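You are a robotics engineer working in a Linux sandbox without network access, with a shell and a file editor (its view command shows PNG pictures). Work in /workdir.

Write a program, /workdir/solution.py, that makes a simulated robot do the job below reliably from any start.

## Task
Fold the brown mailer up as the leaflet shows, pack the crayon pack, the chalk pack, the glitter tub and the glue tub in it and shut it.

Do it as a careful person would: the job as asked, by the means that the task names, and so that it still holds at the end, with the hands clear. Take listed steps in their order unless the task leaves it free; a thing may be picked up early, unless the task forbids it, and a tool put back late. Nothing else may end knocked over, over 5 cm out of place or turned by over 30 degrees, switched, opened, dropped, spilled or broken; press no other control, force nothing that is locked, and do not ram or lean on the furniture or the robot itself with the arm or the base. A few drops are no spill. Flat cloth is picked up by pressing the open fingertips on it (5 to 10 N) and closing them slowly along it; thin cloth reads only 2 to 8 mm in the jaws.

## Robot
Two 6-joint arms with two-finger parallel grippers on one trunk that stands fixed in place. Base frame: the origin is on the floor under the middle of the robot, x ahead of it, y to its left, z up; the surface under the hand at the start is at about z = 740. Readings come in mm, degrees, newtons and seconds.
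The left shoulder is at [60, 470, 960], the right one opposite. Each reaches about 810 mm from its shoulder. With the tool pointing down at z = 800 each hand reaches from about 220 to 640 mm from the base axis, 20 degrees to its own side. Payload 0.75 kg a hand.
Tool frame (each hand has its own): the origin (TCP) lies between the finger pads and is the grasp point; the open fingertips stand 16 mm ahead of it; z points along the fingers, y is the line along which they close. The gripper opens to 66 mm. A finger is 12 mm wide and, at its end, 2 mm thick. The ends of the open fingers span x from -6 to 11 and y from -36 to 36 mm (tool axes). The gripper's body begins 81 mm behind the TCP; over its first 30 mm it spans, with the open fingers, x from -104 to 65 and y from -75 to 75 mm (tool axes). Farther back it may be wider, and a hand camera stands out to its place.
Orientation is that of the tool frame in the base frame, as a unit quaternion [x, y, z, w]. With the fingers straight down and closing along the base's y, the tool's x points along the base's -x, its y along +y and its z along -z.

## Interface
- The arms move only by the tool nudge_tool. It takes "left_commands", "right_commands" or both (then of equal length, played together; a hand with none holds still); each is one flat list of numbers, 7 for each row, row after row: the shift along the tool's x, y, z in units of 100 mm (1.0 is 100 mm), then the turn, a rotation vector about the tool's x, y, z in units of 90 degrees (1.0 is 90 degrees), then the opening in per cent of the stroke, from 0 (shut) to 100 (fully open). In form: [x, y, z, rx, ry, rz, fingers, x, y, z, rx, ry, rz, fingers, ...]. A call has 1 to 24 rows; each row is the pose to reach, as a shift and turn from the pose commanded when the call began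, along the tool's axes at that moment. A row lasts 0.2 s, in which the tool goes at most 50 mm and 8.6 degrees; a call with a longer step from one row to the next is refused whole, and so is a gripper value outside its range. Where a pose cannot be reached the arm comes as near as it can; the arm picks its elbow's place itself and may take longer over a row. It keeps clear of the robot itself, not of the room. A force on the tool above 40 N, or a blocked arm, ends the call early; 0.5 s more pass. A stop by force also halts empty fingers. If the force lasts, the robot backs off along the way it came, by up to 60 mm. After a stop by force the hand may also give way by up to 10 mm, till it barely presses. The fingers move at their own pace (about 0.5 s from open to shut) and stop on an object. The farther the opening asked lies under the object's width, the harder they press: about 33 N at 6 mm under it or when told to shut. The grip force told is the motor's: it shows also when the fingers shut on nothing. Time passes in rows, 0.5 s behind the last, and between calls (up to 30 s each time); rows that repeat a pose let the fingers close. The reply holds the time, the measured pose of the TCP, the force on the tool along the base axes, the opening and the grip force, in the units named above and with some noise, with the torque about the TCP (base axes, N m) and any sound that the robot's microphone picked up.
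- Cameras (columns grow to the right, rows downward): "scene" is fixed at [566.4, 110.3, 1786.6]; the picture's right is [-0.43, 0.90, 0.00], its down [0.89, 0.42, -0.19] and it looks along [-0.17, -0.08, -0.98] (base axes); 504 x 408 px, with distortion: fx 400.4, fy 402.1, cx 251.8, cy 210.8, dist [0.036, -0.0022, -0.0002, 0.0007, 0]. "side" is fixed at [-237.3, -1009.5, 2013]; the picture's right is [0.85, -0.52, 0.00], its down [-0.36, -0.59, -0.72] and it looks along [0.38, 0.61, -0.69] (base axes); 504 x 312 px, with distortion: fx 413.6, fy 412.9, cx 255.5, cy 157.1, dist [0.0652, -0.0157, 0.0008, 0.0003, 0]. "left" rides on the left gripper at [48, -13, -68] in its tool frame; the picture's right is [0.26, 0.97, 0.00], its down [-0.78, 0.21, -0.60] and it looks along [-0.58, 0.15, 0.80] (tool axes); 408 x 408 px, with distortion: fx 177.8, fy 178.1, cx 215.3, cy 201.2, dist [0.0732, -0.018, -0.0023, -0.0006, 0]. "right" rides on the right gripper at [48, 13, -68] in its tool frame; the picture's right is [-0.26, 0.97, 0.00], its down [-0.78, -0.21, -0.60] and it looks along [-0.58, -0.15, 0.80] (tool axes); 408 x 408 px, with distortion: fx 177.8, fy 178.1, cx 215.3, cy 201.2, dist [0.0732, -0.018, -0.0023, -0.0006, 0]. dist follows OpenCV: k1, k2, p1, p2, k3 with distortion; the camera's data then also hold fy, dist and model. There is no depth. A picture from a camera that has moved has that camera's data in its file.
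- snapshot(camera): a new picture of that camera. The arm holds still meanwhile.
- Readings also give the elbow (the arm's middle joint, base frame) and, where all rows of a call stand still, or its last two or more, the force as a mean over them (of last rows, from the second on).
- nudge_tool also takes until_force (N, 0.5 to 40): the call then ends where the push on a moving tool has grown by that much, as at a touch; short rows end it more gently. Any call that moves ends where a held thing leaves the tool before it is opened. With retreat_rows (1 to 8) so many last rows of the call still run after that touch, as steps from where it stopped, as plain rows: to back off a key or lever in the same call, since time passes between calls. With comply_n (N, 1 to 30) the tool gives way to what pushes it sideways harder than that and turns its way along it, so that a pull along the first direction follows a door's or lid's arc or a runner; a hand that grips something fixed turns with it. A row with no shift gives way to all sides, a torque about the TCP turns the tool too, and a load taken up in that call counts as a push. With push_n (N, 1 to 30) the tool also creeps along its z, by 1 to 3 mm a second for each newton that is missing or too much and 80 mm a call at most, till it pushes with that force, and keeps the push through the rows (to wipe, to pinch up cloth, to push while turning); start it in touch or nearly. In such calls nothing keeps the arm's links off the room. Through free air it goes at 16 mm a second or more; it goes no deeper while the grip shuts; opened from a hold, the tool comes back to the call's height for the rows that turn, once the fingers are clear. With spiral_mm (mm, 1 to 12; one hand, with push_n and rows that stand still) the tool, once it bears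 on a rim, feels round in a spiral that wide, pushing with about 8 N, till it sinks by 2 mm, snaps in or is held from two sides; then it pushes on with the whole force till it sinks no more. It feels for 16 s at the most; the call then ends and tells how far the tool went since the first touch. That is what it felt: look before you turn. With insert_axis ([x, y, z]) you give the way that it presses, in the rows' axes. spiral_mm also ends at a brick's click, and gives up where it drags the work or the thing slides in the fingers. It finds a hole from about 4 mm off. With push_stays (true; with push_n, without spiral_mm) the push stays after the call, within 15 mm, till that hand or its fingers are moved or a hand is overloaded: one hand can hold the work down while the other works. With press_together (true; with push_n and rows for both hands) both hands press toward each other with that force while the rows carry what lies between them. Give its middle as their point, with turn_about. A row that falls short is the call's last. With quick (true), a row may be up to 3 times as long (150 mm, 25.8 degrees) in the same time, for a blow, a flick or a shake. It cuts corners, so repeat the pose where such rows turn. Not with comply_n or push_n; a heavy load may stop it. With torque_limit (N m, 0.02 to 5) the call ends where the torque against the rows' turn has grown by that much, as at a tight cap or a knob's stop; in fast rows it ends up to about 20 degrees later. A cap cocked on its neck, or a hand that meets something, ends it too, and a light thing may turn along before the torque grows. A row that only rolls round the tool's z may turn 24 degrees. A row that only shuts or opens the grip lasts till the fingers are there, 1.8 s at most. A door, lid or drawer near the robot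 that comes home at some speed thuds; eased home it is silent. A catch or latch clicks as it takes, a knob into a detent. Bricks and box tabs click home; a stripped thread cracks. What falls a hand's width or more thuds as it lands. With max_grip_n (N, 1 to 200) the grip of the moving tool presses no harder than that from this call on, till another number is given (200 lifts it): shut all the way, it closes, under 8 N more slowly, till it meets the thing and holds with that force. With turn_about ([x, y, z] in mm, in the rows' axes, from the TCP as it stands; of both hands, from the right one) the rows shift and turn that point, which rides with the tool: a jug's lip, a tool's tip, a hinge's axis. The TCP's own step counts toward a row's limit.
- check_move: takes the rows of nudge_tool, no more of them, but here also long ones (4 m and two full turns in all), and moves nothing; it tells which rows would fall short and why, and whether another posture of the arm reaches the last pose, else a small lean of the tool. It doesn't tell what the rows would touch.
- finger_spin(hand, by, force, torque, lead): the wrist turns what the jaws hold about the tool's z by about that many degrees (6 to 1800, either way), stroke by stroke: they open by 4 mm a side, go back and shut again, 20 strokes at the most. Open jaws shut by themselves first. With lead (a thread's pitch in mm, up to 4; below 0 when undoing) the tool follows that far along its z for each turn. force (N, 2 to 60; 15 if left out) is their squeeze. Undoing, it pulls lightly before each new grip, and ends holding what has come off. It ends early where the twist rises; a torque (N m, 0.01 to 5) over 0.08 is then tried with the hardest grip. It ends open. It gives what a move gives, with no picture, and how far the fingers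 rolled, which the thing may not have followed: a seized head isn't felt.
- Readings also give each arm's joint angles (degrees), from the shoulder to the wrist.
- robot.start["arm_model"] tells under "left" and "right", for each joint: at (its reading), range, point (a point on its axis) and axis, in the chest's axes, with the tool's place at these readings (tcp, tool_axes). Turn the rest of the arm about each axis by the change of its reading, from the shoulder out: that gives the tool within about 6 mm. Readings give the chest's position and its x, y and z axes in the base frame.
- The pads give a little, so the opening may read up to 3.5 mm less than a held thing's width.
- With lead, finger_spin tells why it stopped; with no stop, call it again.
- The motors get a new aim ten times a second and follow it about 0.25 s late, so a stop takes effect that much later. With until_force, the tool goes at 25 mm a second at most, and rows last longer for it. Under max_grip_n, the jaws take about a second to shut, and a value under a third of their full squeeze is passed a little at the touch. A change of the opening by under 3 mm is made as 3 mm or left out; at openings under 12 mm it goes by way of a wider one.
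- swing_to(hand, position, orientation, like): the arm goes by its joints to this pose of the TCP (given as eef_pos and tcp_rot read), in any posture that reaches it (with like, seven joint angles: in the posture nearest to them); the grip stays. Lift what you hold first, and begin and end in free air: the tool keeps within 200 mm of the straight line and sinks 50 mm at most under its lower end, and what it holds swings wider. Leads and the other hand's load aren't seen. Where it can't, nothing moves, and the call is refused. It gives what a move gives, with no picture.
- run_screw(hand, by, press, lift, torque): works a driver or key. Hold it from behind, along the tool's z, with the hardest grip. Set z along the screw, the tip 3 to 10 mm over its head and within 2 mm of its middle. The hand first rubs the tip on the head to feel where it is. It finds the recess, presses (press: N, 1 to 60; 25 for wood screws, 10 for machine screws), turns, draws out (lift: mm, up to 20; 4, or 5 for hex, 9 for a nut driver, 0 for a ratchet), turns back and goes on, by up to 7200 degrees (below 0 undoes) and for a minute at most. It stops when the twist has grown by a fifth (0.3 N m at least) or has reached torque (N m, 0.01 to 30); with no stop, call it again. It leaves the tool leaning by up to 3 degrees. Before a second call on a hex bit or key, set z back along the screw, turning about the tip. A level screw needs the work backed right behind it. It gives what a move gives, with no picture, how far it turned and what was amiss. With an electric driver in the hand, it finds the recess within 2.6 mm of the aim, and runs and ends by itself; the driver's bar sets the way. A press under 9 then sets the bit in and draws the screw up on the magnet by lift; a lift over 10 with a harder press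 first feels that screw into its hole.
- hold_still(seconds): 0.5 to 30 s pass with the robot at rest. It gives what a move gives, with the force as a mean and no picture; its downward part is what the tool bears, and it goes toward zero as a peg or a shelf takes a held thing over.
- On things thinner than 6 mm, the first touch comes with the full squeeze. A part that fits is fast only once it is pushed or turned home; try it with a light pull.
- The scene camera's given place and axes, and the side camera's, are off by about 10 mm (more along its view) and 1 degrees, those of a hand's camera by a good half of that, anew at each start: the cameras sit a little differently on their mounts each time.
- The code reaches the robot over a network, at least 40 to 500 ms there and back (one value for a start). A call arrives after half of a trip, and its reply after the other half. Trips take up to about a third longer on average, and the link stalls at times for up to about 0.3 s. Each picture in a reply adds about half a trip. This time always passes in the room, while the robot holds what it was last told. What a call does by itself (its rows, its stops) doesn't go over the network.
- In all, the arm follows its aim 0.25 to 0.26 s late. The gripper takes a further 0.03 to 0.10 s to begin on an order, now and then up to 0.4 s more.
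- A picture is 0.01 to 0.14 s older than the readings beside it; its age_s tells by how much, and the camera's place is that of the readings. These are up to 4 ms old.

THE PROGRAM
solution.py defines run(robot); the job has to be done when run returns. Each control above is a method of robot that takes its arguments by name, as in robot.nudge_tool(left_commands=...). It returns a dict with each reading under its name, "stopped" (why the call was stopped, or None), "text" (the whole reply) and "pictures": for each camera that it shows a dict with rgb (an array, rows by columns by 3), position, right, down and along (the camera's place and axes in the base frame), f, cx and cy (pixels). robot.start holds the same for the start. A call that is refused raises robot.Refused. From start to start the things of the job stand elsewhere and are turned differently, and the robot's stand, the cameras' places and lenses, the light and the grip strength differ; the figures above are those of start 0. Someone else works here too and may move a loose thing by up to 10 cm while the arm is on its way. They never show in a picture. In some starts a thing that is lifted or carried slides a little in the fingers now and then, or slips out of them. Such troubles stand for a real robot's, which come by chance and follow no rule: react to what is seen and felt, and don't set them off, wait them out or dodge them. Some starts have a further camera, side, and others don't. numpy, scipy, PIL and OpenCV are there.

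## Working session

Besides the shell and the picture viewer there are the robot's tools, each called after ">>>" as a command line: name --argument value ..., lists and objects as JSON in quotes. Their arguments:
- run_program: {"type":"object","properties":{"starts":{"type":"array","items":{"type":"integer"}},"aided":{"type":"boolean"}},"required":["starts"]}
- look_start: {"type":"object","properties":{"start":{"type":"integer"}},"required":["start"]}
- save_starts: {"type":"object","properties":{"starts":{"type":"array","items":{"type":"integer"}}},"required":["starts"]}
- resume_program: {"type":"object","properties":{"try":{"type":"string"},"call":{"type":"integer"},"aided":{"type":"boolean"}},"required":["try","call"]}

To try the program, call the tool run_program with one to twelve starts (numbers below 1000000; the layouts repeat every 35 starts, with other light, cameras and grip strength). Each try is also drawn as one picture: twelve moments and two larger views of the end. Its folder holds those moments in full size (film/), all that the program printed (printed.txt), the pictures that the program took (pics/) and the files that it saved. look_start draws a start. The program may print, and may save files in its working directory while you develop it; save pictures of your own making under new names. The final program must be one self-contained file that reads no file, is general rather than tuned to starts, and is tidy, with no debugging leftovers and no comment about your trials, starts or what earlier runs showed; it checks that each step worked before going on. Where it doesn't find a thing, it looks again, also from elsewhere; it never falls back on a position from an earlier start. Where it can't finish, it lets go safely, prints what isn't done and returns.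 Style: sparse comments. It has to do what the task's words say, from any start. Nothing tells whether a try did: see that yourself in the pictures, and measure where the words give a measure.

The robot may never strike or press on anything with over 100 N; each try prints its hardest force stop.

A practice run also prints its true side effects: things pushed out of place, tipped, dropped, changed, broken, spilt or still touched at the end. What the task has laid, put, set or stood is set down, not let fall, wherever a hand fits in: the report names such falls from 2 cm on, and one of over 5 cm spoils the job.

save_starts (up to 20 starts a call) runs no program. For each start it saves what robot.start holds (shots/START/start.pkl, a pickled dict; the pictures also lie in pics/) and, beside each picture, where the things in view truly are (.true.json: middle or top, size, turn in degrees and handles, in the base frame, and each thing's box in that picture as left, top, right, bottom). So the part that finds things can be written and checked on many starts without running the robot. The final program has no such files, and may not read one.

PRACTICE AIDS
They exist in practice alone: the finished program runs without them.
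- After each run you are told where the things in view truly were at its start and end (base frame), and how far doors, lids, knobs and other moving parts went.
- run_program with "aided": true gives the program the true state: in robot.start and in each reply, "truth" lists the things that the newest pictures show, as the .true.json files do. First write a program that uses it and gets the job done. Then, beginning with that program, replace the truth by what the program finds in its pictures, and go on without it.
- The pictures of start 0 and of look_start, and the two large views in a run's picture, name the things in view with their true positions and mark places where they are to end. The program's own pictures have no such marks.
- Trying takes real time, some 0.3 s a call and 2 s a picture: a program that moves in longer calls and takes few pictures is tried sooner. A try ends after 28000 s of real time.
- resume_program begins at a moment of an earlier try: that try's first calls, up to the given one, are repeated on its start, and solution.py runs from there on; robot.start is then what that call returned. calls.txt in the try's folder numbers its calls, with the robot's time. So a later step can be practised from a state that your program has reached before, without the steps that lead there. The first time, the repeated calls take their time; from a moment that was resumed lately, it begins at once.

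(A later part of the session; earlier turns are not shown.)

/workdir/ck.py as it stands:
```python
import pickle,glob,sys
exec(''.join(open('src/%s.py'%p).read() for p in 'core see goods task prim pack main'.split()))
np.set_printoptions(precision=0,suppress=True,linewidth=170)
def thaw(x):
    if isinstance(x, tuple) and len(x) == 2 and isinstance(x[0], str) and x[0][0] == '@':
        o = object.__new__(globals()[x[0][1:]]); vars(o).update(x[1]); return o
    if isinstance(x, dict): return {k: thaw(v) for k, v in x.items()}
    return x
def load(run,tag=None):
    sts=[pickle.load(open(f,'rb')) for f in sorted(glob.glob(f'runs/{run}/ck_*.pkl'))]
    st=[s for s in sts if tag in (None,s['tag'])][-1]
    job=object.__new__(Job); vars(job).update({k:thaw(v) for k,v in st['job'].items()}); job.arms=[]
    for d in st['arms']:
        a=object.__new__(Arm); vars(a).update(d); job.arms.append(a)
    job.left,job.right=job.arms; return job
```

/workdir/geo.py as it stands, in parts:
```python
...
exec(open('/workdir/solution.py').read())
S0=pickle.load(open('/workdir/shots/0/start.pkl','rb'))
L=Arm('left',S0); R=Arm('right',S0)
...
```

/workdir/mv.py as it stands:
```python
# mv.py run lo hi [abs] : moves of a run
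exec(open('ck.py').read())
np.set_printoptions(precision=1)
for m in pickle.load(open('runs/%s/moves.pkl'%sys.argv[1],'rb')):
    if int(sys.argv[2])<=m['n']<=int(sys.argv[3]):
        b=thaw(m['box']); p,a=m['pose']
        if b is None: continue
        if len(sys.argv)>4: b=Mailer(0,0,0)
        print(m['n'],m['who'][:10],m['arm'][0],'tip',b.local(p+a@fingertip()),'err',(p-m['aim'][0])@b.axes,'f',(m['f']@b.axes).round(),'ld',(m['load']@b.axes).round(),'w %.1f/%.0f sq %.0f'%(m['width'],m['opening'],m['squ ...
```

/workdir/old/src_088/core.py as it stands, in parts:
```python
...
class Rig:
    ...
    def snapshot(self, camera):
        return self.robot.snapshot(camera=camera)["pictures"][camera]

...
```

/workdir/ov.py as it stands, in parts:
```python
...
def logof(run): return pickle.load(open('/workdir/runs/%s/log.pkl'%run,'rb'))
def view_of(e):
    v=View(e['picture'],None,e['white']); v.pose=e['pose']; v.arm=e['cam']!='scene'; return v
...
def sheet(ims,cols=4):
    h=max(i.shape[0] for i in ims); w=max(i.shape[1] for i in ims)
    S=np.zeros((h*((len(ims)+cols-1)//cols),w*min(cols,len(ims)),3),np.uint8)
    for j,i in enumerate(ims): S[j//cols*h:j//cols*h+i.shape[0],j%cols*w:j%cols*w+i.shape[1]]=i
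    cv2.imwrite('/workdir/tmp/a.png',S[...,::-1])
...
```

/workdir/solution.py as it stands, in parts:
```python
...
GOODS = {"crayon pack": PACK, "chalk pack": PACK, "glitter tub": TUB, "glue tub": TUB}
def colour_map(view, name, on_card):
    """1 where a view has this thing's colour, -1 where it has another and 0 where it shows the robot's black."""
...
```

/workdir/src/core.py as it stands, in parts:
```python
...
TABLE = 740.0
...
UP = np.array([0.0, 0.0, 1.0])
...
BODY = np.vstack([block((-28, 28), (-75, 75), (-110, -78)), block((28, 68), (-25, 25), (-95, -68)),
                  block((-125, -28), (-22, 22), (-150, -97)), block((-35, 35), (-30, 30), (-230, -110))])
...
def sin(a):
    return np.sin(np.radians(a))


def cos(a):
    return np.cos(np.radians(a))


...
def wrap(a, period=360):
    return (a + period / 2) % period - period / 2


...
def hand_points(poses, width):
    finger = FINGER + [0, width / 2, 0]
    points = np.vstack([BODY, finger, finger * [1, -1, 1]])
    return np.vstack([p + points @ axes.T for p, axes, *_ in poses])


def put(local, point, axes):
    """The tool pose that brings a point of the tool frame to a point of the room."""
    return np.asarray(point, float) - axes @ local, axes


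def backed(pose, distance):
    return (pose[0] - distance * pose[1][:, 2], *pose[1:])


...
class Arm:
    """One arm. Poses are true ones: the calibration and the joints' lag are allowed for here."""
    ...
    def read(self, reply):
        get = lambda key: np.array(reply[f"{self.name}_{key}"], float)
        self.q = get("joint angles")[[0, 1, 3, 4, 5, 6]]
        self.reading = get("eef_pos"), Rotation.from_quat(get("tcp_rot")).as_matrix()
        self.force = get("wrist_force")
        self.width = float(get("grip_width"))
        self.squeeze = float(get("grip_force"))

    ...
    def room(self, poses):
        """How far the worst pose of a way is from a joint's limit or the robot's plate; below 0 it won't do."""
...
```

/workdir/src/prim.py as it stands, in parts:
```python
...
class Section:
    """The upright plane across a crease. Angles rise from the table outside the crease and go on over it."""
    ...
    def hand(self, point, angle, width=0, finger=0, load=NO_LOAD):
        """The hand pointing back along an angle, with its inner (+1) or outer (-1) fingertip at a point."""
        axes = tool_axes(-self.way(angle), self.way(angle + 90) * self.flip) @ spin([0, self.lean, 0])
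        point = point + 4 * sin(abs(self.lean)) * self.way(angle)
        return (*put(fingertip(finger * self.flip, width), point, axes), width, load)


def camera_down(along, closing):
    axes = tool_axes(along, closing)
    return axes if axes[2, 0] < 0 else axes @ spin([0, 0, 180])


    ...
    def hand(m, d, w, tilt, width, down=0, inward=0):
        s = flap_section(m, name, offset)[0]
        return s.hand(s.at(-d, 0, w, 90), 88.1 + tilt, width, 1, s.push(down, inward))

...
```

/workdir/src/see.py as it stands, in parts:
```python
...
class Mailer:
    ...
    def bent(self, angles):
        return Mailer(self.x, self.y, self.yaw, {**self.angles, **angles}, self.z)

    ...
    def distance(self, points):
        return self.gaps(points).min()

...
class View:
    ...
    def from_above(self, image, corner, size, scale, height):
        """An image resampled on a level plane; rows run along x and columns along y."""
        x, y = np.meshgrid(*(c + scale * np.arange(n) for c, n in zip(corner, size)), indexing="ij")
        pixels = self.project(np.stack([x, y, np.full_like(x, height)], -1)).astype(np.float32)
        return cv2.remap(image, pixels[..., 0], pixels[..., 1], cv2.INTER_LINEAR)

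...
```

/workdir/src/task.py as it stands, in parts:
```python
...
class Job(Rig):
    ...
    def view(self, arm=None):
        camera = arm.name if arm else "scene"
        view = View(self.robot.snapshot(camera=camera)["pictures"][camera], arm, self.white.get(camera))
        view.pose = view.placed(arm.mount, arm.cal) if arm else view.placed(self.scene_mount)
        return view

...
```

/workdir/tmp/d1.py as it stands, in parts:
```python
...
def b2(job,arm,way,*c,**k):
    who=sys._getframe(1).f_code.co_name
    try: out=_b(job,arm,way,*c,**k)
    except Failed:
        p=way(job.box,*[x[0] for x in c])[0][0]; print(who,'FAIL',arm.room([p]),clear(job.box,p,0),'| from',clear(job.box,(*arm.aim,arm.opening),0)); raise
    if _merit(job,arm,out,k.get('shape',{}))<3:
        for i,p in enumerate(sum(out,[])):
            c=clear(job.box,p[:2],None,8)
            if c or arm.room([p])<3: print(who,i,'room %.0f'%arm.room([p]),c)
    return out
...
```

```bash
cd /workdir && cat ov.py; python3 ov.py 095_start33 159,160,171,172
```

```text
# ov.py run n1,n2 [scale] : logged pictures with the fitted model (blue), true hinge angles (green), edge points (red) -> tmp/a.png
exec(open('/workdir/ck.py').read())
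FULL={}
for _k in NAMES[1:]:
    _side,_n=('',_k) if isinstance(_k,str) else ('right ' if _k[1]>0 else 'left ',_k[0])
    FULL[_k]='brown mailer '+_side+{'front':'front wall','back':'back wall','tuck':'tuck flap','outer':'outer wall','top':'wall top','inner':'inner wall','wing':'lid wing'}.get(_n,_n)
def logof(run): return pickle.load(open('/workdir/runs/%s/log.pkl'%run,'rb'))
def view_of(e):
    v=View(e['picture'],None,e['white']); v.pose=e['pose']; v.arm=e['cam']!='scene'; return v
def wire(im,v,box,k,colour):
    for axes,o,(c,*_) in zip(*box.frames(),SIDES):
        P=np.vstack([np.linspace(a,b,12) for a,b in zip(c,np.roll(c,-1,0))]); W=o+P@axes[:,:2].T
        px=v.project(W); ok=v.holds(px,0)&((W-v.pose[0])@v.pose[1][:,2]>5)
        for p in px[ok]: cv2.circle(im,tuple(np.round((p+.5)*k-.5).astype(int)),1,colour,-1)
def draw(v,box,k=1.3):
    im=cv2.resize((255*(v.rgb/255.)**.75).astype(np.uint8),None,fx=k,fy=k,interpolation=cv2.INTER_CUBIC)
    if box is None: return im
    wire(im,v,box,k,(0,80,255))
    for p in Outline(v,box,4).pixels: cv2.circle(im,tuple(np.round((p+.5)*k-.5).astype(int)),1,(255,0,0),-1)
    if not v.arm:
        c=((v.project(box(0,0,60))+.5)*k).astype(int); r=int(130*k/1.3*.8)
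        im=cv2.resize(im[max(0,c[1]-r):c[1]+r,max(0,c[0]-r):c[0]+r],(int(408*k),)*2,interpolation=cv2.INTER_CUBIC)
    return im
def sheet(ims,cols=4):
    h=max(i.shape[0] for i in ims); w=max(i.shape[1] for i in ims)
    S=np.zeros((h*((len(ims)+cols-1)//cols),w*min(cols,len(ims)),3),np.uint8)
    for j,i in enumerate(ims): S[j//cols*h:j//cols*h+i.shape[0],j%cols*w:j%cols*w+i.shape[1]]=i
    cv2.imwrite('/workdir/tmp/a.png',S[...,::-1])
if __name__=='__main__' and len(sys.argv)>2:
    ims=[]
    for run,ns in zip(sys.argv[1::2],sys.argv[2::2]):
        L=logof(run)
        for i,e in enumerate(L):
            if e['n'] in map(int,ns.split(',')):
                for f in ([L[i-1],e] if e.get('paired') else [e]):
                    im=draw(view_of(f),thaw(e.get('fit',e['box'])),1.15); cv2.putText(im,'%s %d'%(run[-2:],f['n']),(5,18),0,.6,(255,255,0),2); ims.append(im)
    sheet(ims)
```

View /workdir/tmp/a.png

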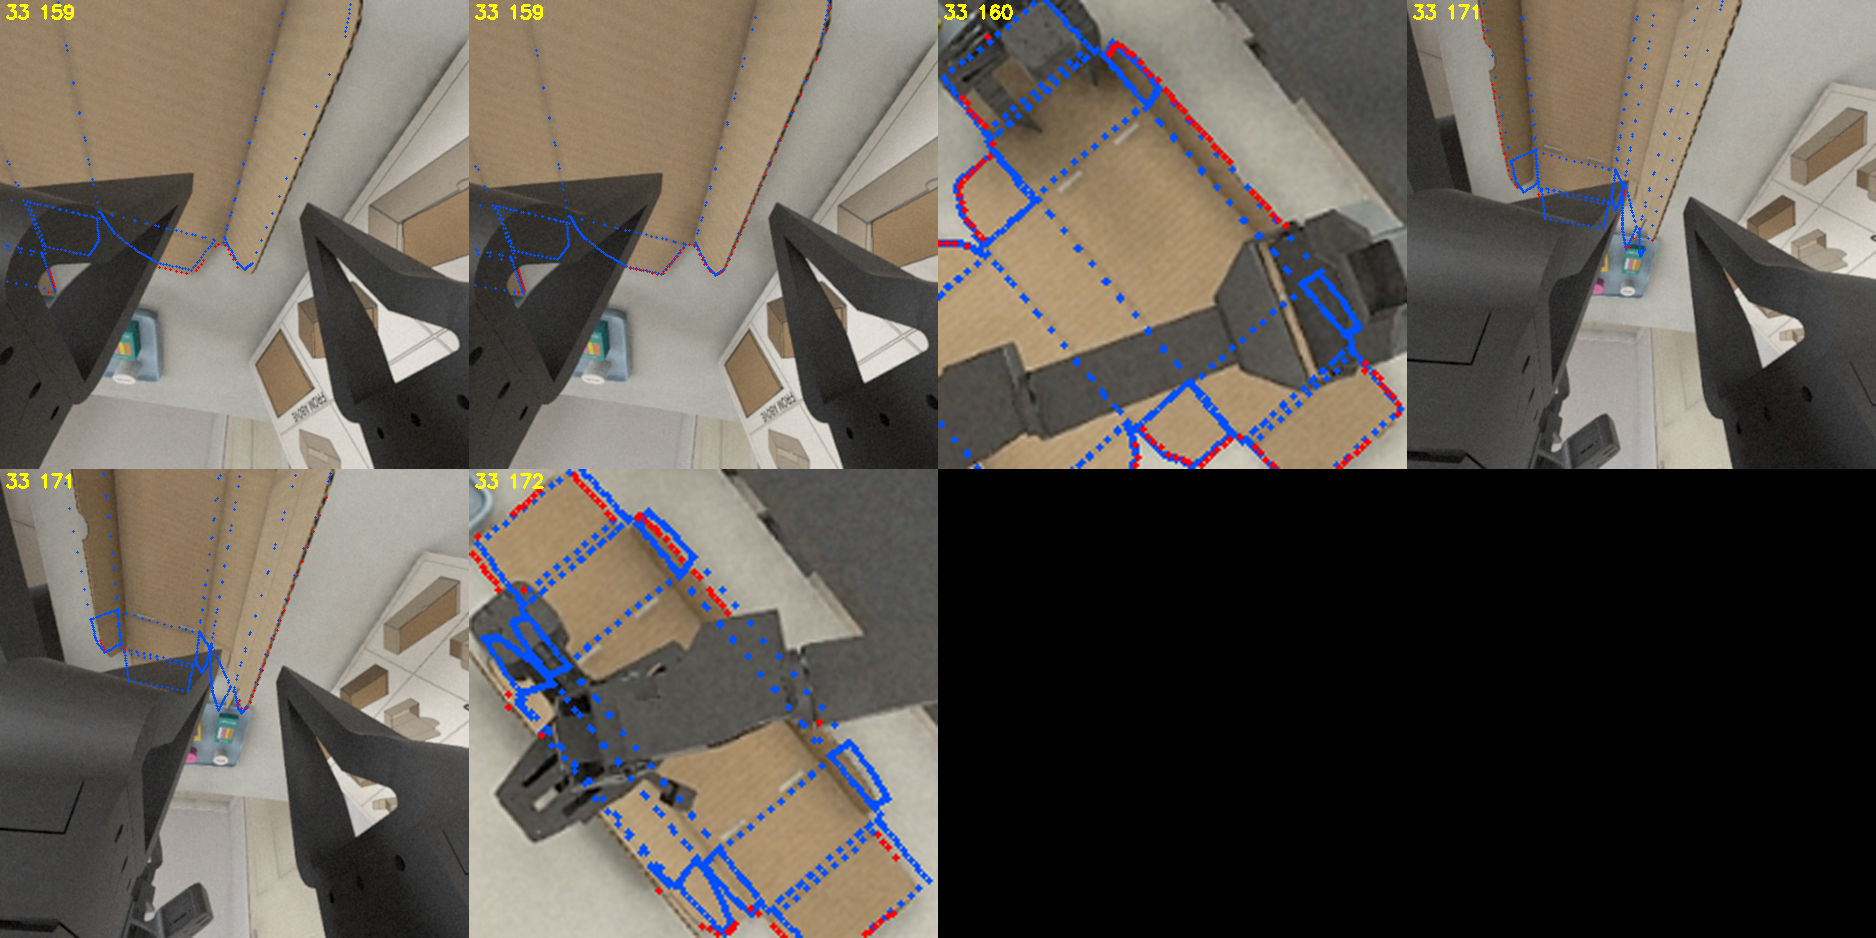

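```bash
cd /workdir && for r in runs/09[345]_start*; do python3 - "$r" <<'EOF'
import sys,re
r=sys.argv[1]
L=[l for l in open(r+'/log.txt') if ' fold_back ' in l and 'FAILED' not in l]
if len(L)>1: print(r[5:], L[1].strip()[:100])
EOF
done; python3 mv.py 095_start39 136 149 | grep "fold_back\|pinch"; python3 mv.py 094_start33 160 174 | grep "fold_back\|pinch"
```

```text
094_start1 166 fold_back (322 243 -86) d 3 -5 -0.0 z1.9 bw=74 l=7 tf=13  | 1.00 1.00
094_start12 164 fold_back (333 236 -87) d -5 3 0.7 z2.3 bw=75-3 l=7+3 tf=12  | 1.00 1.00
094_start14 164 fold_back (341 275 -85) d -5 -2 -0.2 z1.5 bw=74 l=6 tf=12  | 0.99 1.00
094_start17 165 fold_back (331 314 -88) d -7 -8 -0.2 z1.5 bw=74-5 l=7+6 tf=12  | 0.99 1.00
094_start20 143 fold_back (324 241 -85) d 5 0 -0.2 z0.8 bw=74 l=7 tf=13  | 1.00 0.99
094_start26 145 fold_back (329 272 -87) d -0 -2 -0.6 z2.3 bw=75 l=7 tf=12  | 1.00 1.00
094_start3 150 fold_back (328 238 -87) d -1 1 -0.2 z1.4 bw=73 l=7 tf=13  | 0.99 1.00
094_start33 174 fold_back (333 288 -86) d -3 -2 -0.2 z0.7 bw=73 l=7 tf=13  | 0.99 0.99
094_start5 156 fold_back (334 236 -86) d -2 2 0.5 z2.1 bw=74 l=7 tf=13  | 1.00 1.00
094_start8 165 fold_back (329 239 -88) d -1 4 0.7 z-0.0 bw=73 l=7 tf=13  | 1.00 0.99
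095_start1 148 fold_back (329 247 -87) d 2 -3 -0.1 z1.1 bw=74 l=6 tf=13-3  | 1.00 1.00
095_start12 182 fold_back (329 237 -88) d -8 4 1.1 z2.0 bw=74 l=6 tf=13-3  | 0.98 1.00
095_start33 172 fold_back (335 298 -88) d -13 -0 0.6 z-4.1 l=49-43 tf=3+7  | 0.97 0.98
095_start35 153 fold_back (330 234 -86) d -0 -2 0.3 z2.9 bw=74 l=7 tf=11  | 0.99 0.99
095_start37 161 fold_back (328 240 -88) d 5 0 0.5 z1.6 bw=76 l=7 tf=10  | 1.00 1.00
095_start39 149 fold_back (335 243 -88) d -6 -1 0.2 z0.2 bw=74 l=5 tf=13-3  | 1.00 1.00
095_start41 148 fold_back (331 248 -87) d -5 -5 0.1 z1.5 bw=73 l=7 tf=12  | 0.99 1.00
095_start42 162 fold_back (337 239 -86) d -1 2 0.7 z0.7 bw=75 l=6 tf=12  | 1.00 1.00
095_start44 151 fold_back (328 243 -88) d -3 -3 0.5 z-0.7 bw=72 l=7 tf=14-4  | 1.00 1.00
095_start45 150 fold_back (336 233 -87) d -4 5 -0.4 z1.1 bw=75 l=6 tf=11  | 1.00 1.00
095_start46 178 fold_back (342 231 -86) d -7 3 0.3 z1.1 bw=75 l=6 tf=12  | 1.00 1.00
095_start8 162 fold_back (326 240 -88) d -2 7 0.0 z-0.2 bw=73 l=8 tf=13-3  | 0.99 0.99
138 fold_back l tip [ -0.6 247.4  36.6] err [-0.6 -0.7 -0.7] f [1. 4. 3.] ld [0. 0. 0.] w 55.5/56 sq 0
139 pinch_card l tip [ -0.6 246.4  36.1] err [-0.6 -1.5 -1.3] f [-11. -20.   4.] ld [0. 0. 0.] w 1.9/0 sq 30
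140 fold_back l tip [ -2.3  35.  215.5] err [-2.3  2.8 -1.6] f [6. 9. 4.] ld [ 0.  0. -8.] w 1.9/0 sq 30
146 fold_back l tip [  0.1  93.6 220.2] err [-0.   0.3  2.5] f [ -7. -10.  -4.] ld [0. 0. 0.] w 1.9/0 sq 30
147 fold_back l tip [  0.7  92.6 263.9] err [0.6 1.6 1.3] f [ 0.  3. -7.] ld [0. 0. 0.] w 30.0/30 sq 0
160 fold_back l tip [ -1.2 251.   77.1] err [-1.1 -1.4 -4. ] f [ -5. -13.   2.] ld [0. 0. 0.] w 56.1/56 sq 0
163 fold_back l tip [ -0.1 247.9  36.3] err [-0.1 -0.1 -1. ] f [1. 5. 4.] ld [0. 0. 0.] w 56.1/56 sq 0
164 pinch_card l tip [ -0.7 246.6  35.6] err [-0.6 -1.3 -1.7] f [ -7. -17.   5.] ld [0. 0. 0.] w 1.9/0 sq 33
165 fold_back l tip [ -3.9  32.1 215.4] err [-3.9 -0.  -1.6] f [ 7. 10.  4.] ld [ 0.  0. -8.] w 1.9/0 sq 33
171 fold_back l tip [ -1.1  94.2 218.5] err [-1.1  0.9  0.8] f [ -6. -10.  -5.] ld [0. 0. 0.] w 1.9/0 sq 33
172 fold_back l tip [  0.4  91.9 262. ] err [ 0.4  0.8 -0.6] f [-0.  1. -6.] ld [0. 0. 0.] w 29.8/30 sq 0
```

```bash
cd /workdir && cat > tmp/peek.py <<'EOF'
def run(robot):
    T = {}
    for c in ("left", "right", "scene"):
        r = robot.snapshot(camera=c)
        T.update({t["name"]: t for t in r.get("truth", [])})
    for k, t in T.items():
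        if "mailer" in k and any(w in k for w in ("back wall", "lid", "tuck", "outer", "front wall")) and "wing" not in k or k == "brown mailer":
            print(k[6:], t["centre"], t.get("now"), t.get("tilt"), t.get("yaw"))
    print(r["left_eef_pos"], r["left_grip_width"], r["right_eef_pos"], r["right_wrist_force"])
EOF
cp tmp/peek.py solution.py
```

```text
(no output)
```

>>> resume_program --try "095_start33" --call 163 --aided true

```text
start 33: the program crashed; ended at 340 s after 3 calls; force stops 0; side effects: kit box flap is still touched; kit box right side is still touched; picture: runs/096_start33/film.png
truly, at the start (base frame, mm): brown mailer middle [349.0, 378.0, 741.0], turned -96.0 degrees; crayon pack middle [412.0, -12.0, 753.0], turned 10.0 degrees; brown mailer inside top [353.0, 378.0, 743.0], turned -96.0 degrees; chalk pack middle [491.0, -2.0, 753.0], turned 5.0 degrees; glitter tub middle [424.0, -111.0, 756.0], turned 7.0 degrees; glue tub middle [504.0, -101.0, 756.0], turned 7.0 degrees; goods tray middle [457.0, -48.0, 746.0], turned 7.0 degrees; brown mailer right inner wall middle [326.0, 175.0, 741.0], turned to 0.0 degrees (shut 90.0, open 0.0); brown mailer front wall middle [257.0, 389.0, 741.0], turned to 0.0 degrees (shut 90.0, open 0.0); brown mailer right outer wall middle [334.0, 244.0, 741.0], turned to 0.0 degrees (shut 90.0, open 0.0); brown mailer back wall middle [441.0, 368.0, 741.0], turned to -0.0 degrees (shut 90.0, open 0.0); brown mailer right front ear middle [244.0, 262.0, 741.0], turned to -0.0 degrees (shut 90.0, open 0.0); brown mailer right back ear middle [426.0, 242.0, 741.0], turned to 0.0 degrees (shut 90.0, open 0.0); brown mailer right wall top middle [330.0, 210.0, 741.0],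 turned to 0.0 degrees (shut 90.0, open 0.0); brown mailer left outer wall middle [364.0, 513.0, 741.0], turned to 0.0 degrees (shut 90.0, open 0.0); brown mailer left front ear middle [272.0, 515.0, 741.0], turned to -0.0 degrees (shut 90.0, open 0.0)
truly, at the end (base frame, mm): brown mailer middle [334.0, 296.0, 743.0], turned -85.0 degrees; crayon pack middle [412.0, -12.0, 753.0], turned 10.0 degrees; brown mailer inside top [338.0, 296.0, 745.0], turned -85.0 degrees; chalk pack middle [491.0, -2.0, 753.0], turned 5.0 degrees; glitter tub middle [424.0, -111.0, 756.0], turned 7.0 degrees; glue tub middle [504.0, -101.0, 756.0], turned 7.0 degrees; brown mailer right wall top middle [348.0, 127.0, 742.0], turned to 1.1 degrees (shut 90.0, open 0.0); brown mailer tuck flap middle [375.0, 296.0, 952.0], turned to 2.1 degrees (shut 90.0, open 0.0); brown mailer right outer wall middle [345.0, 162.0, 741.0], turned to 0.8 degrees (shut 90.0, open 0.0); brown mailer right inner wall middle [350.0, 93.0, 742.0], turned to 0.0 degrees (shut 90.0, open 0.0); brown mailer right front ear middle [277.0, 163.0, 771.0], turned to -1.1 degrees (shut 90.0, open 0.0); brown mailer right back ear middle [405.0, 174.0, 771.0], turned to 1.1 degrees (shut 90.0, open 0.0); brown mailer lid middle [387.0, 299.0, 865.0], turned to 6.9 degrees (shut 90.0, open 0.0); brown mailer right lid wing middle [396.0, 184.0, 865.0], turned to 1.2 degrees (shut 90.0, open 0.0); brown mailer left lid wing middle [378.0, 414.0, 868.0], turned to 0.2 degrees (shut 90.0, open 0.0); brown mailer front wall middle [267.0, 290.0, 774.0], turned to 79.4 degrees (shut 90.0, open 0.0)
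truly, parts that move: brown mailer right inner wall turns from 90 (shut) to 0 (open) degrees: 0 at the start, -0.1 to 0 on the way, 0 at the end; brown mailer front wall turns from 90 (shut) to 0 (open) degrees: 0 at the start, 0 to 140.1 on the way, 79.4 at the end; brown mailer right outer wall turns from 90 (shut) to 0 (open) degrees: 0 at the start, 0 to 0.9 on the way, 0.8 at the end; brown mailer back wall turns from 90 (shut) to 0 (open) degrees: -0 at the start, -0.3 to 0.4 on the way, -0 at the end; brown mailer right front ear turns from 90 (shut) to 0 (open) degrees: -0 at the start, -6.1 to -0 on the way, -1.1 at the end; brown mailer right back ear turns from 90 (shut) to 0 (open) degrees: 0 at the start, 0 to 1.4 on the way, 1.1 at the end; brown mailer right wall top turns from 90 (shut) to 0 (open) degrees: 0 at the start, -0.1 to 1.1 on the way, 1.1 at the end; brown mailer left outer wall turns from 90 (shut) to 0 (open) degrees: 0 at the start, -0.1 to 0.3 on the way, 0 at the end
mailer [334.0, 296.0, 743.0] None 1 -85.0
mailer tuck flap [375.0, 296.0, 952.0] 2.1 None None
mailer right outer wall [345.0, 162.0, 741.0] 0.8 None None
mailer lid [387.0, 299.0, 865.0] 6.9 None None
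mailer front wall [267.0, 290.0, 774.0] 79.4 None None
Traceback (most recent call last):
  File "solution.py", line 9, in run
    print(r["left_eef_pos"], r["left_grip_width"], r["right_eef_pos"], r["right_wrist_force"])
          ~^^^^^^^^^^^^^^^^
KeyError: 'left_eef_pos'
```

```bash
cd /workdir && sed -i 's/^    print(r\["left_eef_pos"\].*$/    r = robot.start; print(r["left_eef_pos"], r["left_grip_width"], r["right_eef_pos"], r["clock"])/' tmp/peek.py && cp tmp/peek.py solution.py; cat runs/096_start33/calls.txt | sed -n '160,166p'
```

```text
160 331.3 s snapshot
161 333.4 s nudge_tool
162 334.9 s nudge_tool
163 338.6 s nudge_tool
164 338.9 s snapshot
165 339.2 s snapshot
166 339.5 s snapshot
```

>>> resume_program --try "095_start33" --call 166 --aided true

```text
start 33: the program ran to its end; ended at 352 s after 3 calls; force stops 0; side effects: kit box left front ear is still touched; kit box flap is still touched; picture: runs/097_start33/film.png
truly, at the start (base frame, mm): brown mailer middle [349.0, 378.0, 741.0], turned -96.0 degrees; crayon pack middle [412.0, -12.0, 753.0], turned 10.0 degrees; brown mailer inside top [353.0, 378.0, 743.0], turned -96.0 degrees; chalk pack middle [491.0, -2.0, 753.0], turned 5.0 degrees; glitter tub middle [424.0, -111.0, 756.0], turned 7.0 degrees; glue tub middle [504.0, -101.0, 756.0], turned 7.0 degrees; goods tray middle [457.0, -48.0, 746.0], turned 7.0 degrees; brown mailer right inner wall middle [326.0, 175.0, 741.0], turned to 0.0 degrees (shut 90.0, open 0.0); brown mailer front wall middle [257.0, 389.0, 741.0], turned to 0.0 degrees (shut 90.0, open 0.0); brown mailer right outer wall middle [334.0, 244.0, 741.0], turned to 0.0 degrees (shut 90.0, open 0.0); brown mailer back wall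 middle [441.0, 368.0, 741.0], turned to -0.0 degrees (shut 90.0, open 0.0); brown mailer right front ear middle [244.0, 262.0, 741.0], turned to -0.0 degrees (shut 90.0, open 0.0); brown mailer right back ear middle [426.0, 242.0, 741.0], turned to 0.0 degrees (shut 90.0, open 0.0); brown mailer right wall top middle [330.0, 210.0, 741.0], turned to 0.0 degrees (shut 90.0, open 0.0); brown mailer left outer wall middle [364.0, 513.0, 741.0], turned to 0.0 degrees (shut 90.0, open 0.0); brown mailer left front ear middle [272.0, 515.0, 741.0], turned to -0.0 degrees (shut 90.0, open 0.0)
truly, at the end (base frame, mm): brown mailer middle [252.0, 284.0, 741.0], turned -85.0 degrees; crayon pack middle [412.0, -12.0, 753.0], turned 10.0 degrees; brown mailer inside top [256.0, 284.0, 743.0], turned -85.0 degrees; chalk pack middle [491.0, -2.0, 753.0], turned 5.0 degrees; glitter tub middle [424.0, -111.0, 756.0], turned 7.0 degrees; glue tub middle [504.0, -101.0, 756.0], turned 7.0 degrees; brown mailer tuck flap middle [230.0, 282.0, 869.0], turned to -12.7 degrees (shut 90.0, open 0.0); brown mailer lid middle [302.0, 288.0, 820.0], turned to 99.9 degrees (shut 90.0, open 0.0); brown mailer front wall middle [187.0, 278.0, 773.0], turned to 84.0 degrees (shut 90.0, open 0.0); brown mailer right lid wing middle [310.0, 172.0, 820.0], turned to 1.2 degrees (shut 90.0, open 0.0); brown mailer left lid wing middle [292.0, 403.0, 820.0], turned to 0.2 degrees (shut 90.0, open 0.0); brown mailer back wall middle [334.0, 290.0, 766.0], turned to 49.7 degrees (shut 90.0, open 0.0); brown mailer right front ear middle [197.0, 151.0, 771.0], turned to -1.1 degrees (shut 90.0, open 0.0); brown mailer left front ear middle [179.0, 406.0, 772.0], turned to 2.4 degrees (shut 90.0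, open 0.0); brown mailer right outer wall middle [263.0, 149.0, 742.0], turned to 0.6 degrees (shut 90.0, open 0.0); brown mailer left outer wall middle [241.0, 418.0, 742.0], turned to 0.0 degrees (shut 90.0, open 0.0)
truly, parts that move: brown mailer right inner wall turns from 90 (shut) to 0 (open) degrees: 0 at the start, 0 to 0 on the way, 0 at the end; brown mailer front wall turns from 90 (shut) to 0 (open) degrees: 0 at the start, 0 to 84.3 on the way, 84 at the end; brown mailer right outer wall turns from 90 (shut) to 0 (open) degrees: 0 at the start, 0 to 0.8 on the way, 0.6 at the end; brown mailer back wall turns from 90 (shut) to 0 (open) degrees: -0 at the start, -0 to 65.7 on the way, 49.7 at the end; brown mailer right front ear turns from 90 (shut) to 0 (open) degrees: -0 at the start, -1.1 to -0 on the way, -1.1 at the end; brown mailer right back ear turns from 90 (shut) to 0 (open) degrees: 0 at the start, -0.5 to 1.1 on the way, -0.5 at the end; brown mailer right wall top turns from 90 (shut) to 0 (open) degrees: 0 at the start, 0 to 1.1 on the way, 1 at the end; brown mailer left outer wall turns from 90 (shut) to 0 (open) degrees: 0 at the start, 0 to 0 on the way, 0 at the end
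mailer [252.0, 284.0, 742.0] None 0 -85.0
mailer tuck flap [231.0, 282.0, 869.0] -12.7 None None
mailer lid [302.0, 288.0, 820.0] 100.1 None None
mailer front wall [187.0, 278.0, 773.0] 84.0 None None
mailer back wall [334.0, 290.0, 766.0] 49.5 None None
mailer right outer wall [263.0, 149.0, 742.0] 0.6 None None
mailer left outer wall [241.0, 418.0, 742.0] 0.0 None None
[211.6, 273.9, 889.0] 1.9 [370.8, -15.0, 942.3] 350.7
```

```bash
cd /workdir
cat > tmp/pinchk.py <<'EOF'
exec(open('/workdir/ck.py').read())
import pickle
st=pickle.load(open('/workdir/shots/0/start.pkl','rb')); R=Arm('right',st); L=Arm('left',st)
fine=lambda *sp: np.stack(np.meshgrid(*[np.linspace(a,b,int((b-a)/6)+2) for a,b in sp]),-1).reshape(-1,3)
B=np.vstack([fine((-28,28),(-75,75),(-110,-78)),fine((-125,-28),(-22,22),(-150,-97))])
for u,v in ((150,-6),(158,-6),(162,-6),(160,-14)):
  for lean in (42,46,49):
    out=[]
    for y in (240,315):
        m=Mailer(330,y,-88).bent({'front':80})
        axes=camera_down(-UP*cos(lean)-m.u*sin(lean),m.v)
        at=lambda w:(*put(np.array([9.3,0,16]),m(u,v,w),axes),60)
        out.append('room %.0f'%R.room([at(2),at(9),backed(at(30),25)]))
    p=at(2); P=np.vstack([p[0]+B@p[1].T,hand_points([p],60)]); P=P[P[:,2]>TABLE+10]
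    d=[m.bent({'back':a-4,'lid':7}).distance(P[P[:,2]>TABLE+25]) for a in range(98,135,6)]
    s=Section(m,0,61.5,(0,1)); e=[]
    for a in range(98,135,12):
        h=np.interp(a,(98,152),(96,138)); q=s.hand(s.at(183,a,36,h),h+3); Q=hand_points([q],0)
        e.append(np.linalg.norm(Q[:,None]-hand_points([p],60),axis=2).min())
    low=(p[0]+BODY@p[1].T)[:,2].min()-TABLE
    print(u,v,lean,out,'card',np.round(d),'hands',np.round(e),'low %.0f'%low)
EOF
python3 tmp/pinchk.py
cat > tmp/glue.py <<'EOF'
exec(open('/workdir/ov.py').read().split("if __name__")[0])
ims=[]
for run in ('095_start39','095_start37','095_start45','095_start8'):
    L=[e for e in logof(run) if e['cam']!='scene' and 'glue tub' in e['truth'] and np.linalg.norm(np.array(e['truth']['glue tub']['centre'])-e['pose'][0])<140 and e['n']>480]
    L=[e for e in L if e['truth']['glue tub']['centre'][1]<60]
    e=L[-1]; v=view_of(e); im=colour_map(v,'glue tub',False)
    ims+= [v.rgb, np.uint8(np.dstack([im*127+128]*3))]
sheet(ims,4)
EOF
python3 tmp/glue.py
```

```text
150 -6 42 ['room 17', 'room 4'] card [13.  8.  6.  2.  2.  2. -1.] hands [116. 106. 106. 124.] low 25
150 -6 46 ['room 17', 'room 5'] card [14. 11.  7.  3.  4.  2. -1.] hands [122. 113. 112. 129.] low 18
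150 -6 49 ['room 17', 'room 6'] card [14. 12.  8.  5.  5.  2. -1.] hands [128. 119. 119. 134.] low 13
158 -6 42 ['room 17', 'room 6'] card [16. 11. 10.  8.  7.  4.  3.] hands [118. 109. 109. 126.] low 25
158 -6 46 ['room 17', 'room 7'] card [18. 16. 13. 11.  9.  6.  5.] hands [125. 116. 116. 132.] low 18
158 -6 49 ['room 18', 'room 7'] card [18. 17. 15. 13. 10.  8.  7.] hands [132. 123. 123. 137.] low 13
162 -6 42 ['room 17', 'room 7'] card [18. 12. 13. 12. 10.  8.  7.] hands [120. 110. 110. 128.] low 25
162 -6 46 ['room 17', 'room 8'] card [19. 18. 16. 14. 12. 10.  9.] hands [127. 118. 118. 134.] low 18
162 -6 49 ['room 18', 'room 8'] card [20. 20. 18. 15. 13. 11. 11.] hands [134. 125. 125. 139.] low 13
160 -14 42 ['room 16', 'room 7'] card [11. 11. 11. 11. 11. 10.  7.] hands [119. 107. 106. 120.] low 25
160 -14 46 ['room 16', 'room 8'] card [12. 12. 12. 12. 12. 12.  9.] hands [126. 115. 113. 127.] low 18
160 -14 49 ['room 17', 'room 8'] card [13. 13. 13. 13. 13. 13. 10.] hands [133. 122. 120. 132.] low 13
```

View /workdir/tmp/a.png

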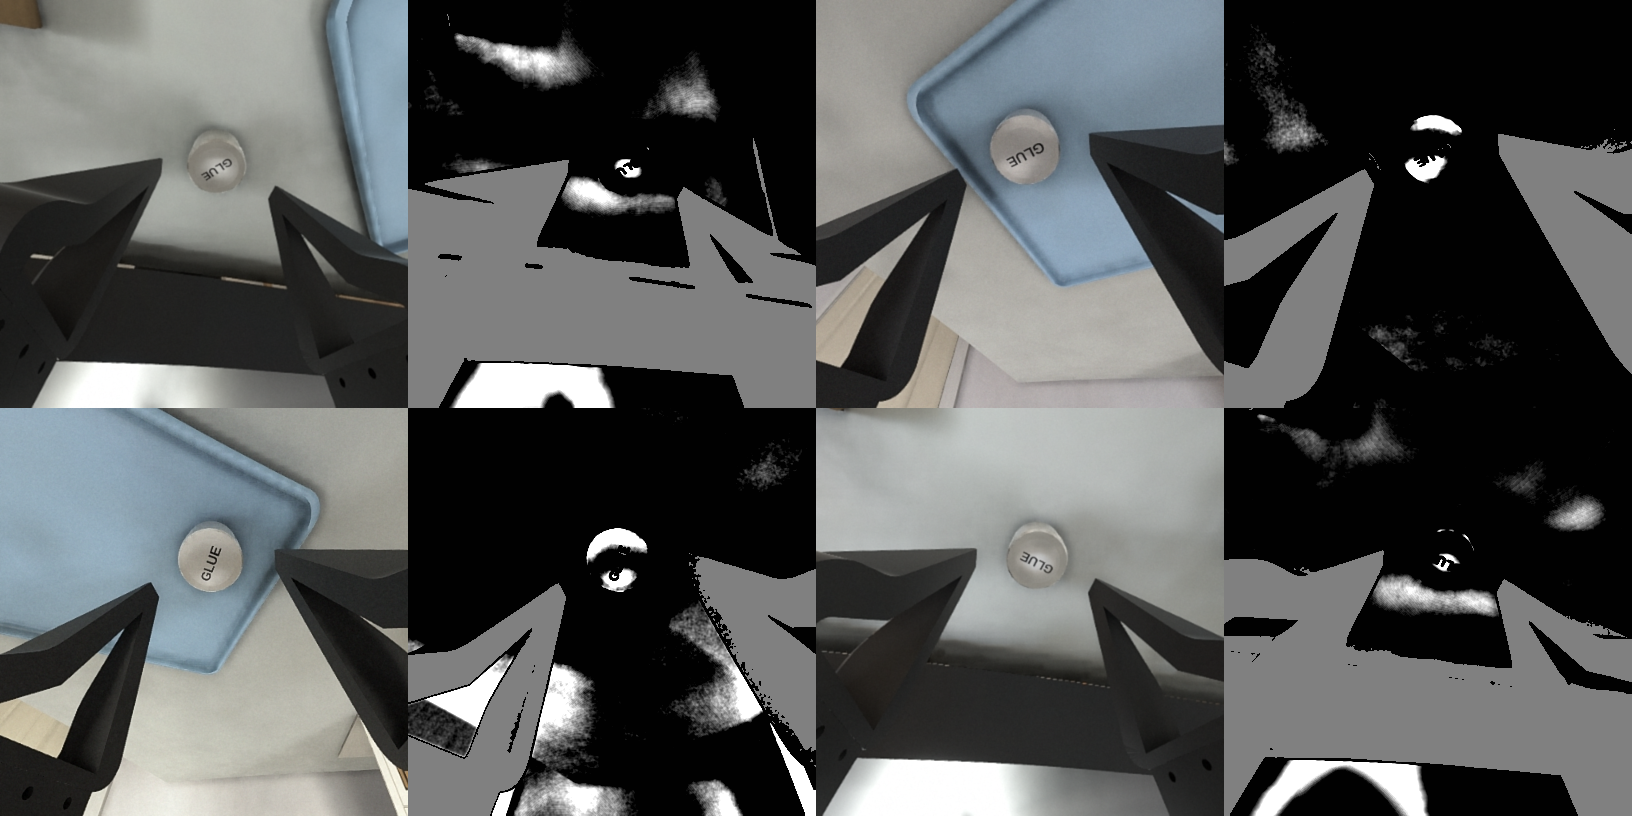

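```bash
cd /workdir && cat > tmp/ncc.py <<'EOF'
exec(open('/workdir/ov.py').read().split("if __name__")[0])
import collections
def top_pattern(view, thing, half):
    top = view.from_above(view.light, thing.foot[:2] - half, (2 * half + 1,) * 2, 1.0, thing.z + thing.height)
    top = cv2.GaussianBlur(np.log(top + 8), (0, 0), 0.8)
    return top - cv2.GaussianBlur(top, (0, 0), 4)
def score(a,b,t,t2): return cv2.matchTemplate(top_pattern(b,t2,23),top_pattern(a,t,17),cv2.TM_CCOEFF_NORMED).max()
R=collections.defaultdict(list); N=collections.defaultdict(list)
for s in (8,12,1,35,37,39,41,42,44,45,46):
    L=logof('095_start%d'%s); seen=collections.Counter()
    for a,b in zip(L,L[1:]):
        if a['cam']==b['cam']!='scene' and a['n']>380 and b['n']-a['n']<7:
            i=a['cam']=='right'; pa,pb=a['arms'][i][0][0],b['arms'][i][0][0]
            if not 40<pa[2]-pb[2]<60: continue
            for k,kind in GOODS.items():
                T=a['truth'].get(k)
                if T and np.linalg.norm(np.array(T['centre'][:2])-pb[:2])<22 and seen[k,i]<2:
                    seen[k,i]+=1; c=T['centre']; t=kind.at(c[0],c[1],c[2]-kind.height/2,T['yaw']); va,vb=view_of(a),view_of(b)
                    R[k].append(score(va,vb,t,t))
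                    N[k].append([max(score(va,vb,t,t.at(t.x+d*cos(q),t.y+d*sin(q),t.z,t.yaw)) for q in range(0,360,45)) for d in (14,25,50)])
np.set_printoptions(precision=2)
for k in R: print(k,len(R[k]),np.sort(R[k])[:6],'moved: max',np.max(N[k],0),'median',np.median(N[k],0))
EOF
python3 tmp/ncc.py
```

```text
crayon pack 26 [0.85 0.88 0.89 0.9  0.92 0.93] moved: max [0.92 0.76 0.57] median [0.84 0.61 0.33]
chalk pack 24 [0.79 0.87 0.88 0.88 0.88 0.88] moved: max [0.81 0.63 0.55] median [0.73 0.49 0.36]
glitter tub 21 [0.62 0.68 0.69 0.74 0.79 0.79] moved: max [0.55 0.56 0.48] median [0.38 0.42 0.35]
glue tub 30 [0.33 0.35 0.44 0.46 0.46 0.47] moved: max [0.51 0.47 0.46] median [0.32 0.36 0.36]
```

```bash
cd /workdir && grep -H "None" runs/095*/log.txt | grep -v "glue  [lr]" | cut -c1-110; echo; grep -v TXT runs/094_start1/log.txt | sed -n '/CKPT the left wing/,$p' | cut -c1-130 | head -24; echo; grep -v TXT runs/095_start1/log.txt | sed -n '/CKPT the left wing/,$p' | cut -c1-130 | head -20; grep -H "moved\|bring" runs/095_start{12,46,8}/log.txt | cut -c1-130 | head -24
```

```text
runs/095_start1/log.txt:  find glitt s None [467.0, -257.0, 756.0] 
runs/095_start1/log.txt:  find glitt s None [467.0, -257.0, 756.0] 
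runs/095_start1/log.txt:  find glitt s None [467.0, -257.0, 756.0] 
runs/095_start1/log.txt:  find glitt s None [467.0, -257.0, 756.0] 
runs/095_start1/log.txt:  find glitt s None [467.0, -257.0, 756.0] 
runs/095_start1/log.txt:  find glitt s None [467.0, -257.0, 756.0] 
runs/095_start1/log.txt:  find glitt l None [467.0, -257.0, 756.0] 
runs/095_start12/log.txt:  find glitt l None [352.0, 60.0, 752.0] 
runs/095_start12/log.txt:  find glitt s None [352.0, 60.0, 752.0] 
runs/095_start42/log.txt:  find glue  s None [485.0, -253.0, 756.0] 
runs/095_start42/log.txt:  find glue  s None [485.0, -253.0, 756.0] 

CKPT the left wing | call 392 t 831 real 1379
397 seek (388 206 -89) d 4 -3 -0.1 z0.0 tf=66 lwt=85+5 liw=94-4 llw=93  | 1.00
  find crayo s (372 -225 74) d -1 -2 -4 1 
  find chalk s (399 -152 69) d -2 -4 -4 1 
  find glitt s None [467.0, -257.0, 756.0] 
  find glitt s None [467.0, -257.0, 756.0] 
  find glue  s (493 -188 0) d -1 -6 -4 0 
  find crayo r (373 -224 73) d 0 -1 0 0 
408 seek (388 206 -89) d 4 -3 -0.0 z0.0  | 1.00
  find crayo s (397 -202 70) d 0 0 0 -1 
  find chalk s (400 -151 69) d 0 -2 0 1 
  find glitt s None [467.0, -259.0, 756.0] 
  find glitt s None [467.0, -259.0, 756.0] 
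  find glue  s (493 -187 0) d -1 -4 0 0 
  find crayo r (396 -203 70) d -1 -1 0 -1 
FAILED 414 packing the crayon pack : the right hand was stopped ['pack', 'transfer', 'pick', 'let_go', 'logged_move', 'move']
421 T  (388 206 -89) d 4 -3 -0.0 z0.0 
422 run (388 206 -89) d 4 -3 0.0 z0.0  | 1.00
425 seek (388 206 -89) d 4 -3 -0.1 z0.0  | 1.00
  find crayo s (402 -196 71) d 0 -2 0 1 
  find chalk s (403 -146 73) d 1 -1 0 1 
  find glitt s None [469.0, -257.0, 756.0] 
  find glitt s None [469.0, -257.0, 756.0] 
  find glue  s (495 -185 0) d -1 -3 0 0 

CKPT the left wing | call 400 t 827 real 1060
405 seek (388 210 -88) d 4 -3 0.0 z0.0 liw=97-7 llw=94  | 1.00
  find crayo s (373 -226 74) d 0 -3 -4 1 
  find chalk s (400 -152 69) d -1 -4 -4 1 
  find glitt s None [467.0, -257.0, 756.0] 
  find glitt s None [467.0, -257.0, 756.0] 
  find glue  s (494 -188 0) d 0 -6 -4 0 
  find crayo r (372 -224 73) d -1 -1 0 0 
  find crayo r (372 -224 73) d -1 -1 0 0 
  find crayo l (291 -4 90) d 3 -4 0 0 
  find crayo l (291 -4 88) d 3 -4 0 -2 
431 transfer (388 210 -88) d 2 -6 0.1 z0.9  | 1.00 1.00
  find crayo l (390 251 -87) d 2 -6 1 -1 
CKPT packing the crayon pack | call 437 t 909 real 1123
441 seek (387 211 -88) d 5 -3 -0.4 z0.0  | 1.00
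  find chalk s (401 -150 69) d 0 -2 0 1 
  find glitt s None [467.0, -257.0, 756.0] 
  find glitt s None [467.0, -257.0, 756.0] 
  find glue  s (495 -186 0) d 1 -4 0 0 
  find chalk r (401 -150 67) d 0 -2 0 -1 
runs/095_start12/log.txt:70 bring (283 218 -96) d -1 4 0.7 z-0.1  | 1.00 1.00
runs/095_start12/log.txt:85 bring (364 294 -18) d -0 4 0.3 z-0.3  | 1.00 1.00
runs/095_start12/log.txt:194 bring (387 211 81) d -2 5 1.2 z0.8 bw=64  | 1.00 1.00
runs/095_start12/log.txt:327 bring (391 195 -88) d -2 5 0.5 z0.7  | 1.00 1.00
runs/095_start46/log.txt:56 bring (302 229 -74) d -8 1 -0.1 z0.0  | 1.00 1.00
runs/095_start46/log.txt:68 bring (366 295 -17) d -4 2 0.0 z0.1  | 1.00 1.00
runs/095_start46/log.txt:190 bring (389 215 82) d -6 2 0.2 z1.9 bw=69  | 1.00 1.00
runs/095_start46/log.txt:321 bring (393 200 -88) d -5 3 0.8 z0.6  | 1.00 1.00
runs/095_start8/log.txt:50 bring (291 231 -70) d 1 6 1.0 z-0.5  | 0.99 1.00
runs/095_start8/log.txt:66 bring (360 293 -18) d 3 5 0.5 z-1.0  | 1.00 0.99
runs/095_start8/log.txt:174 bring (382 209 83) d 1 4 0.1 z1.1  | 1.00 0.99
runs/095_start8/log.txt:307 bring (385 195 -88) d 2 6 0.2 z-0.0  | 1.00 0.99
```

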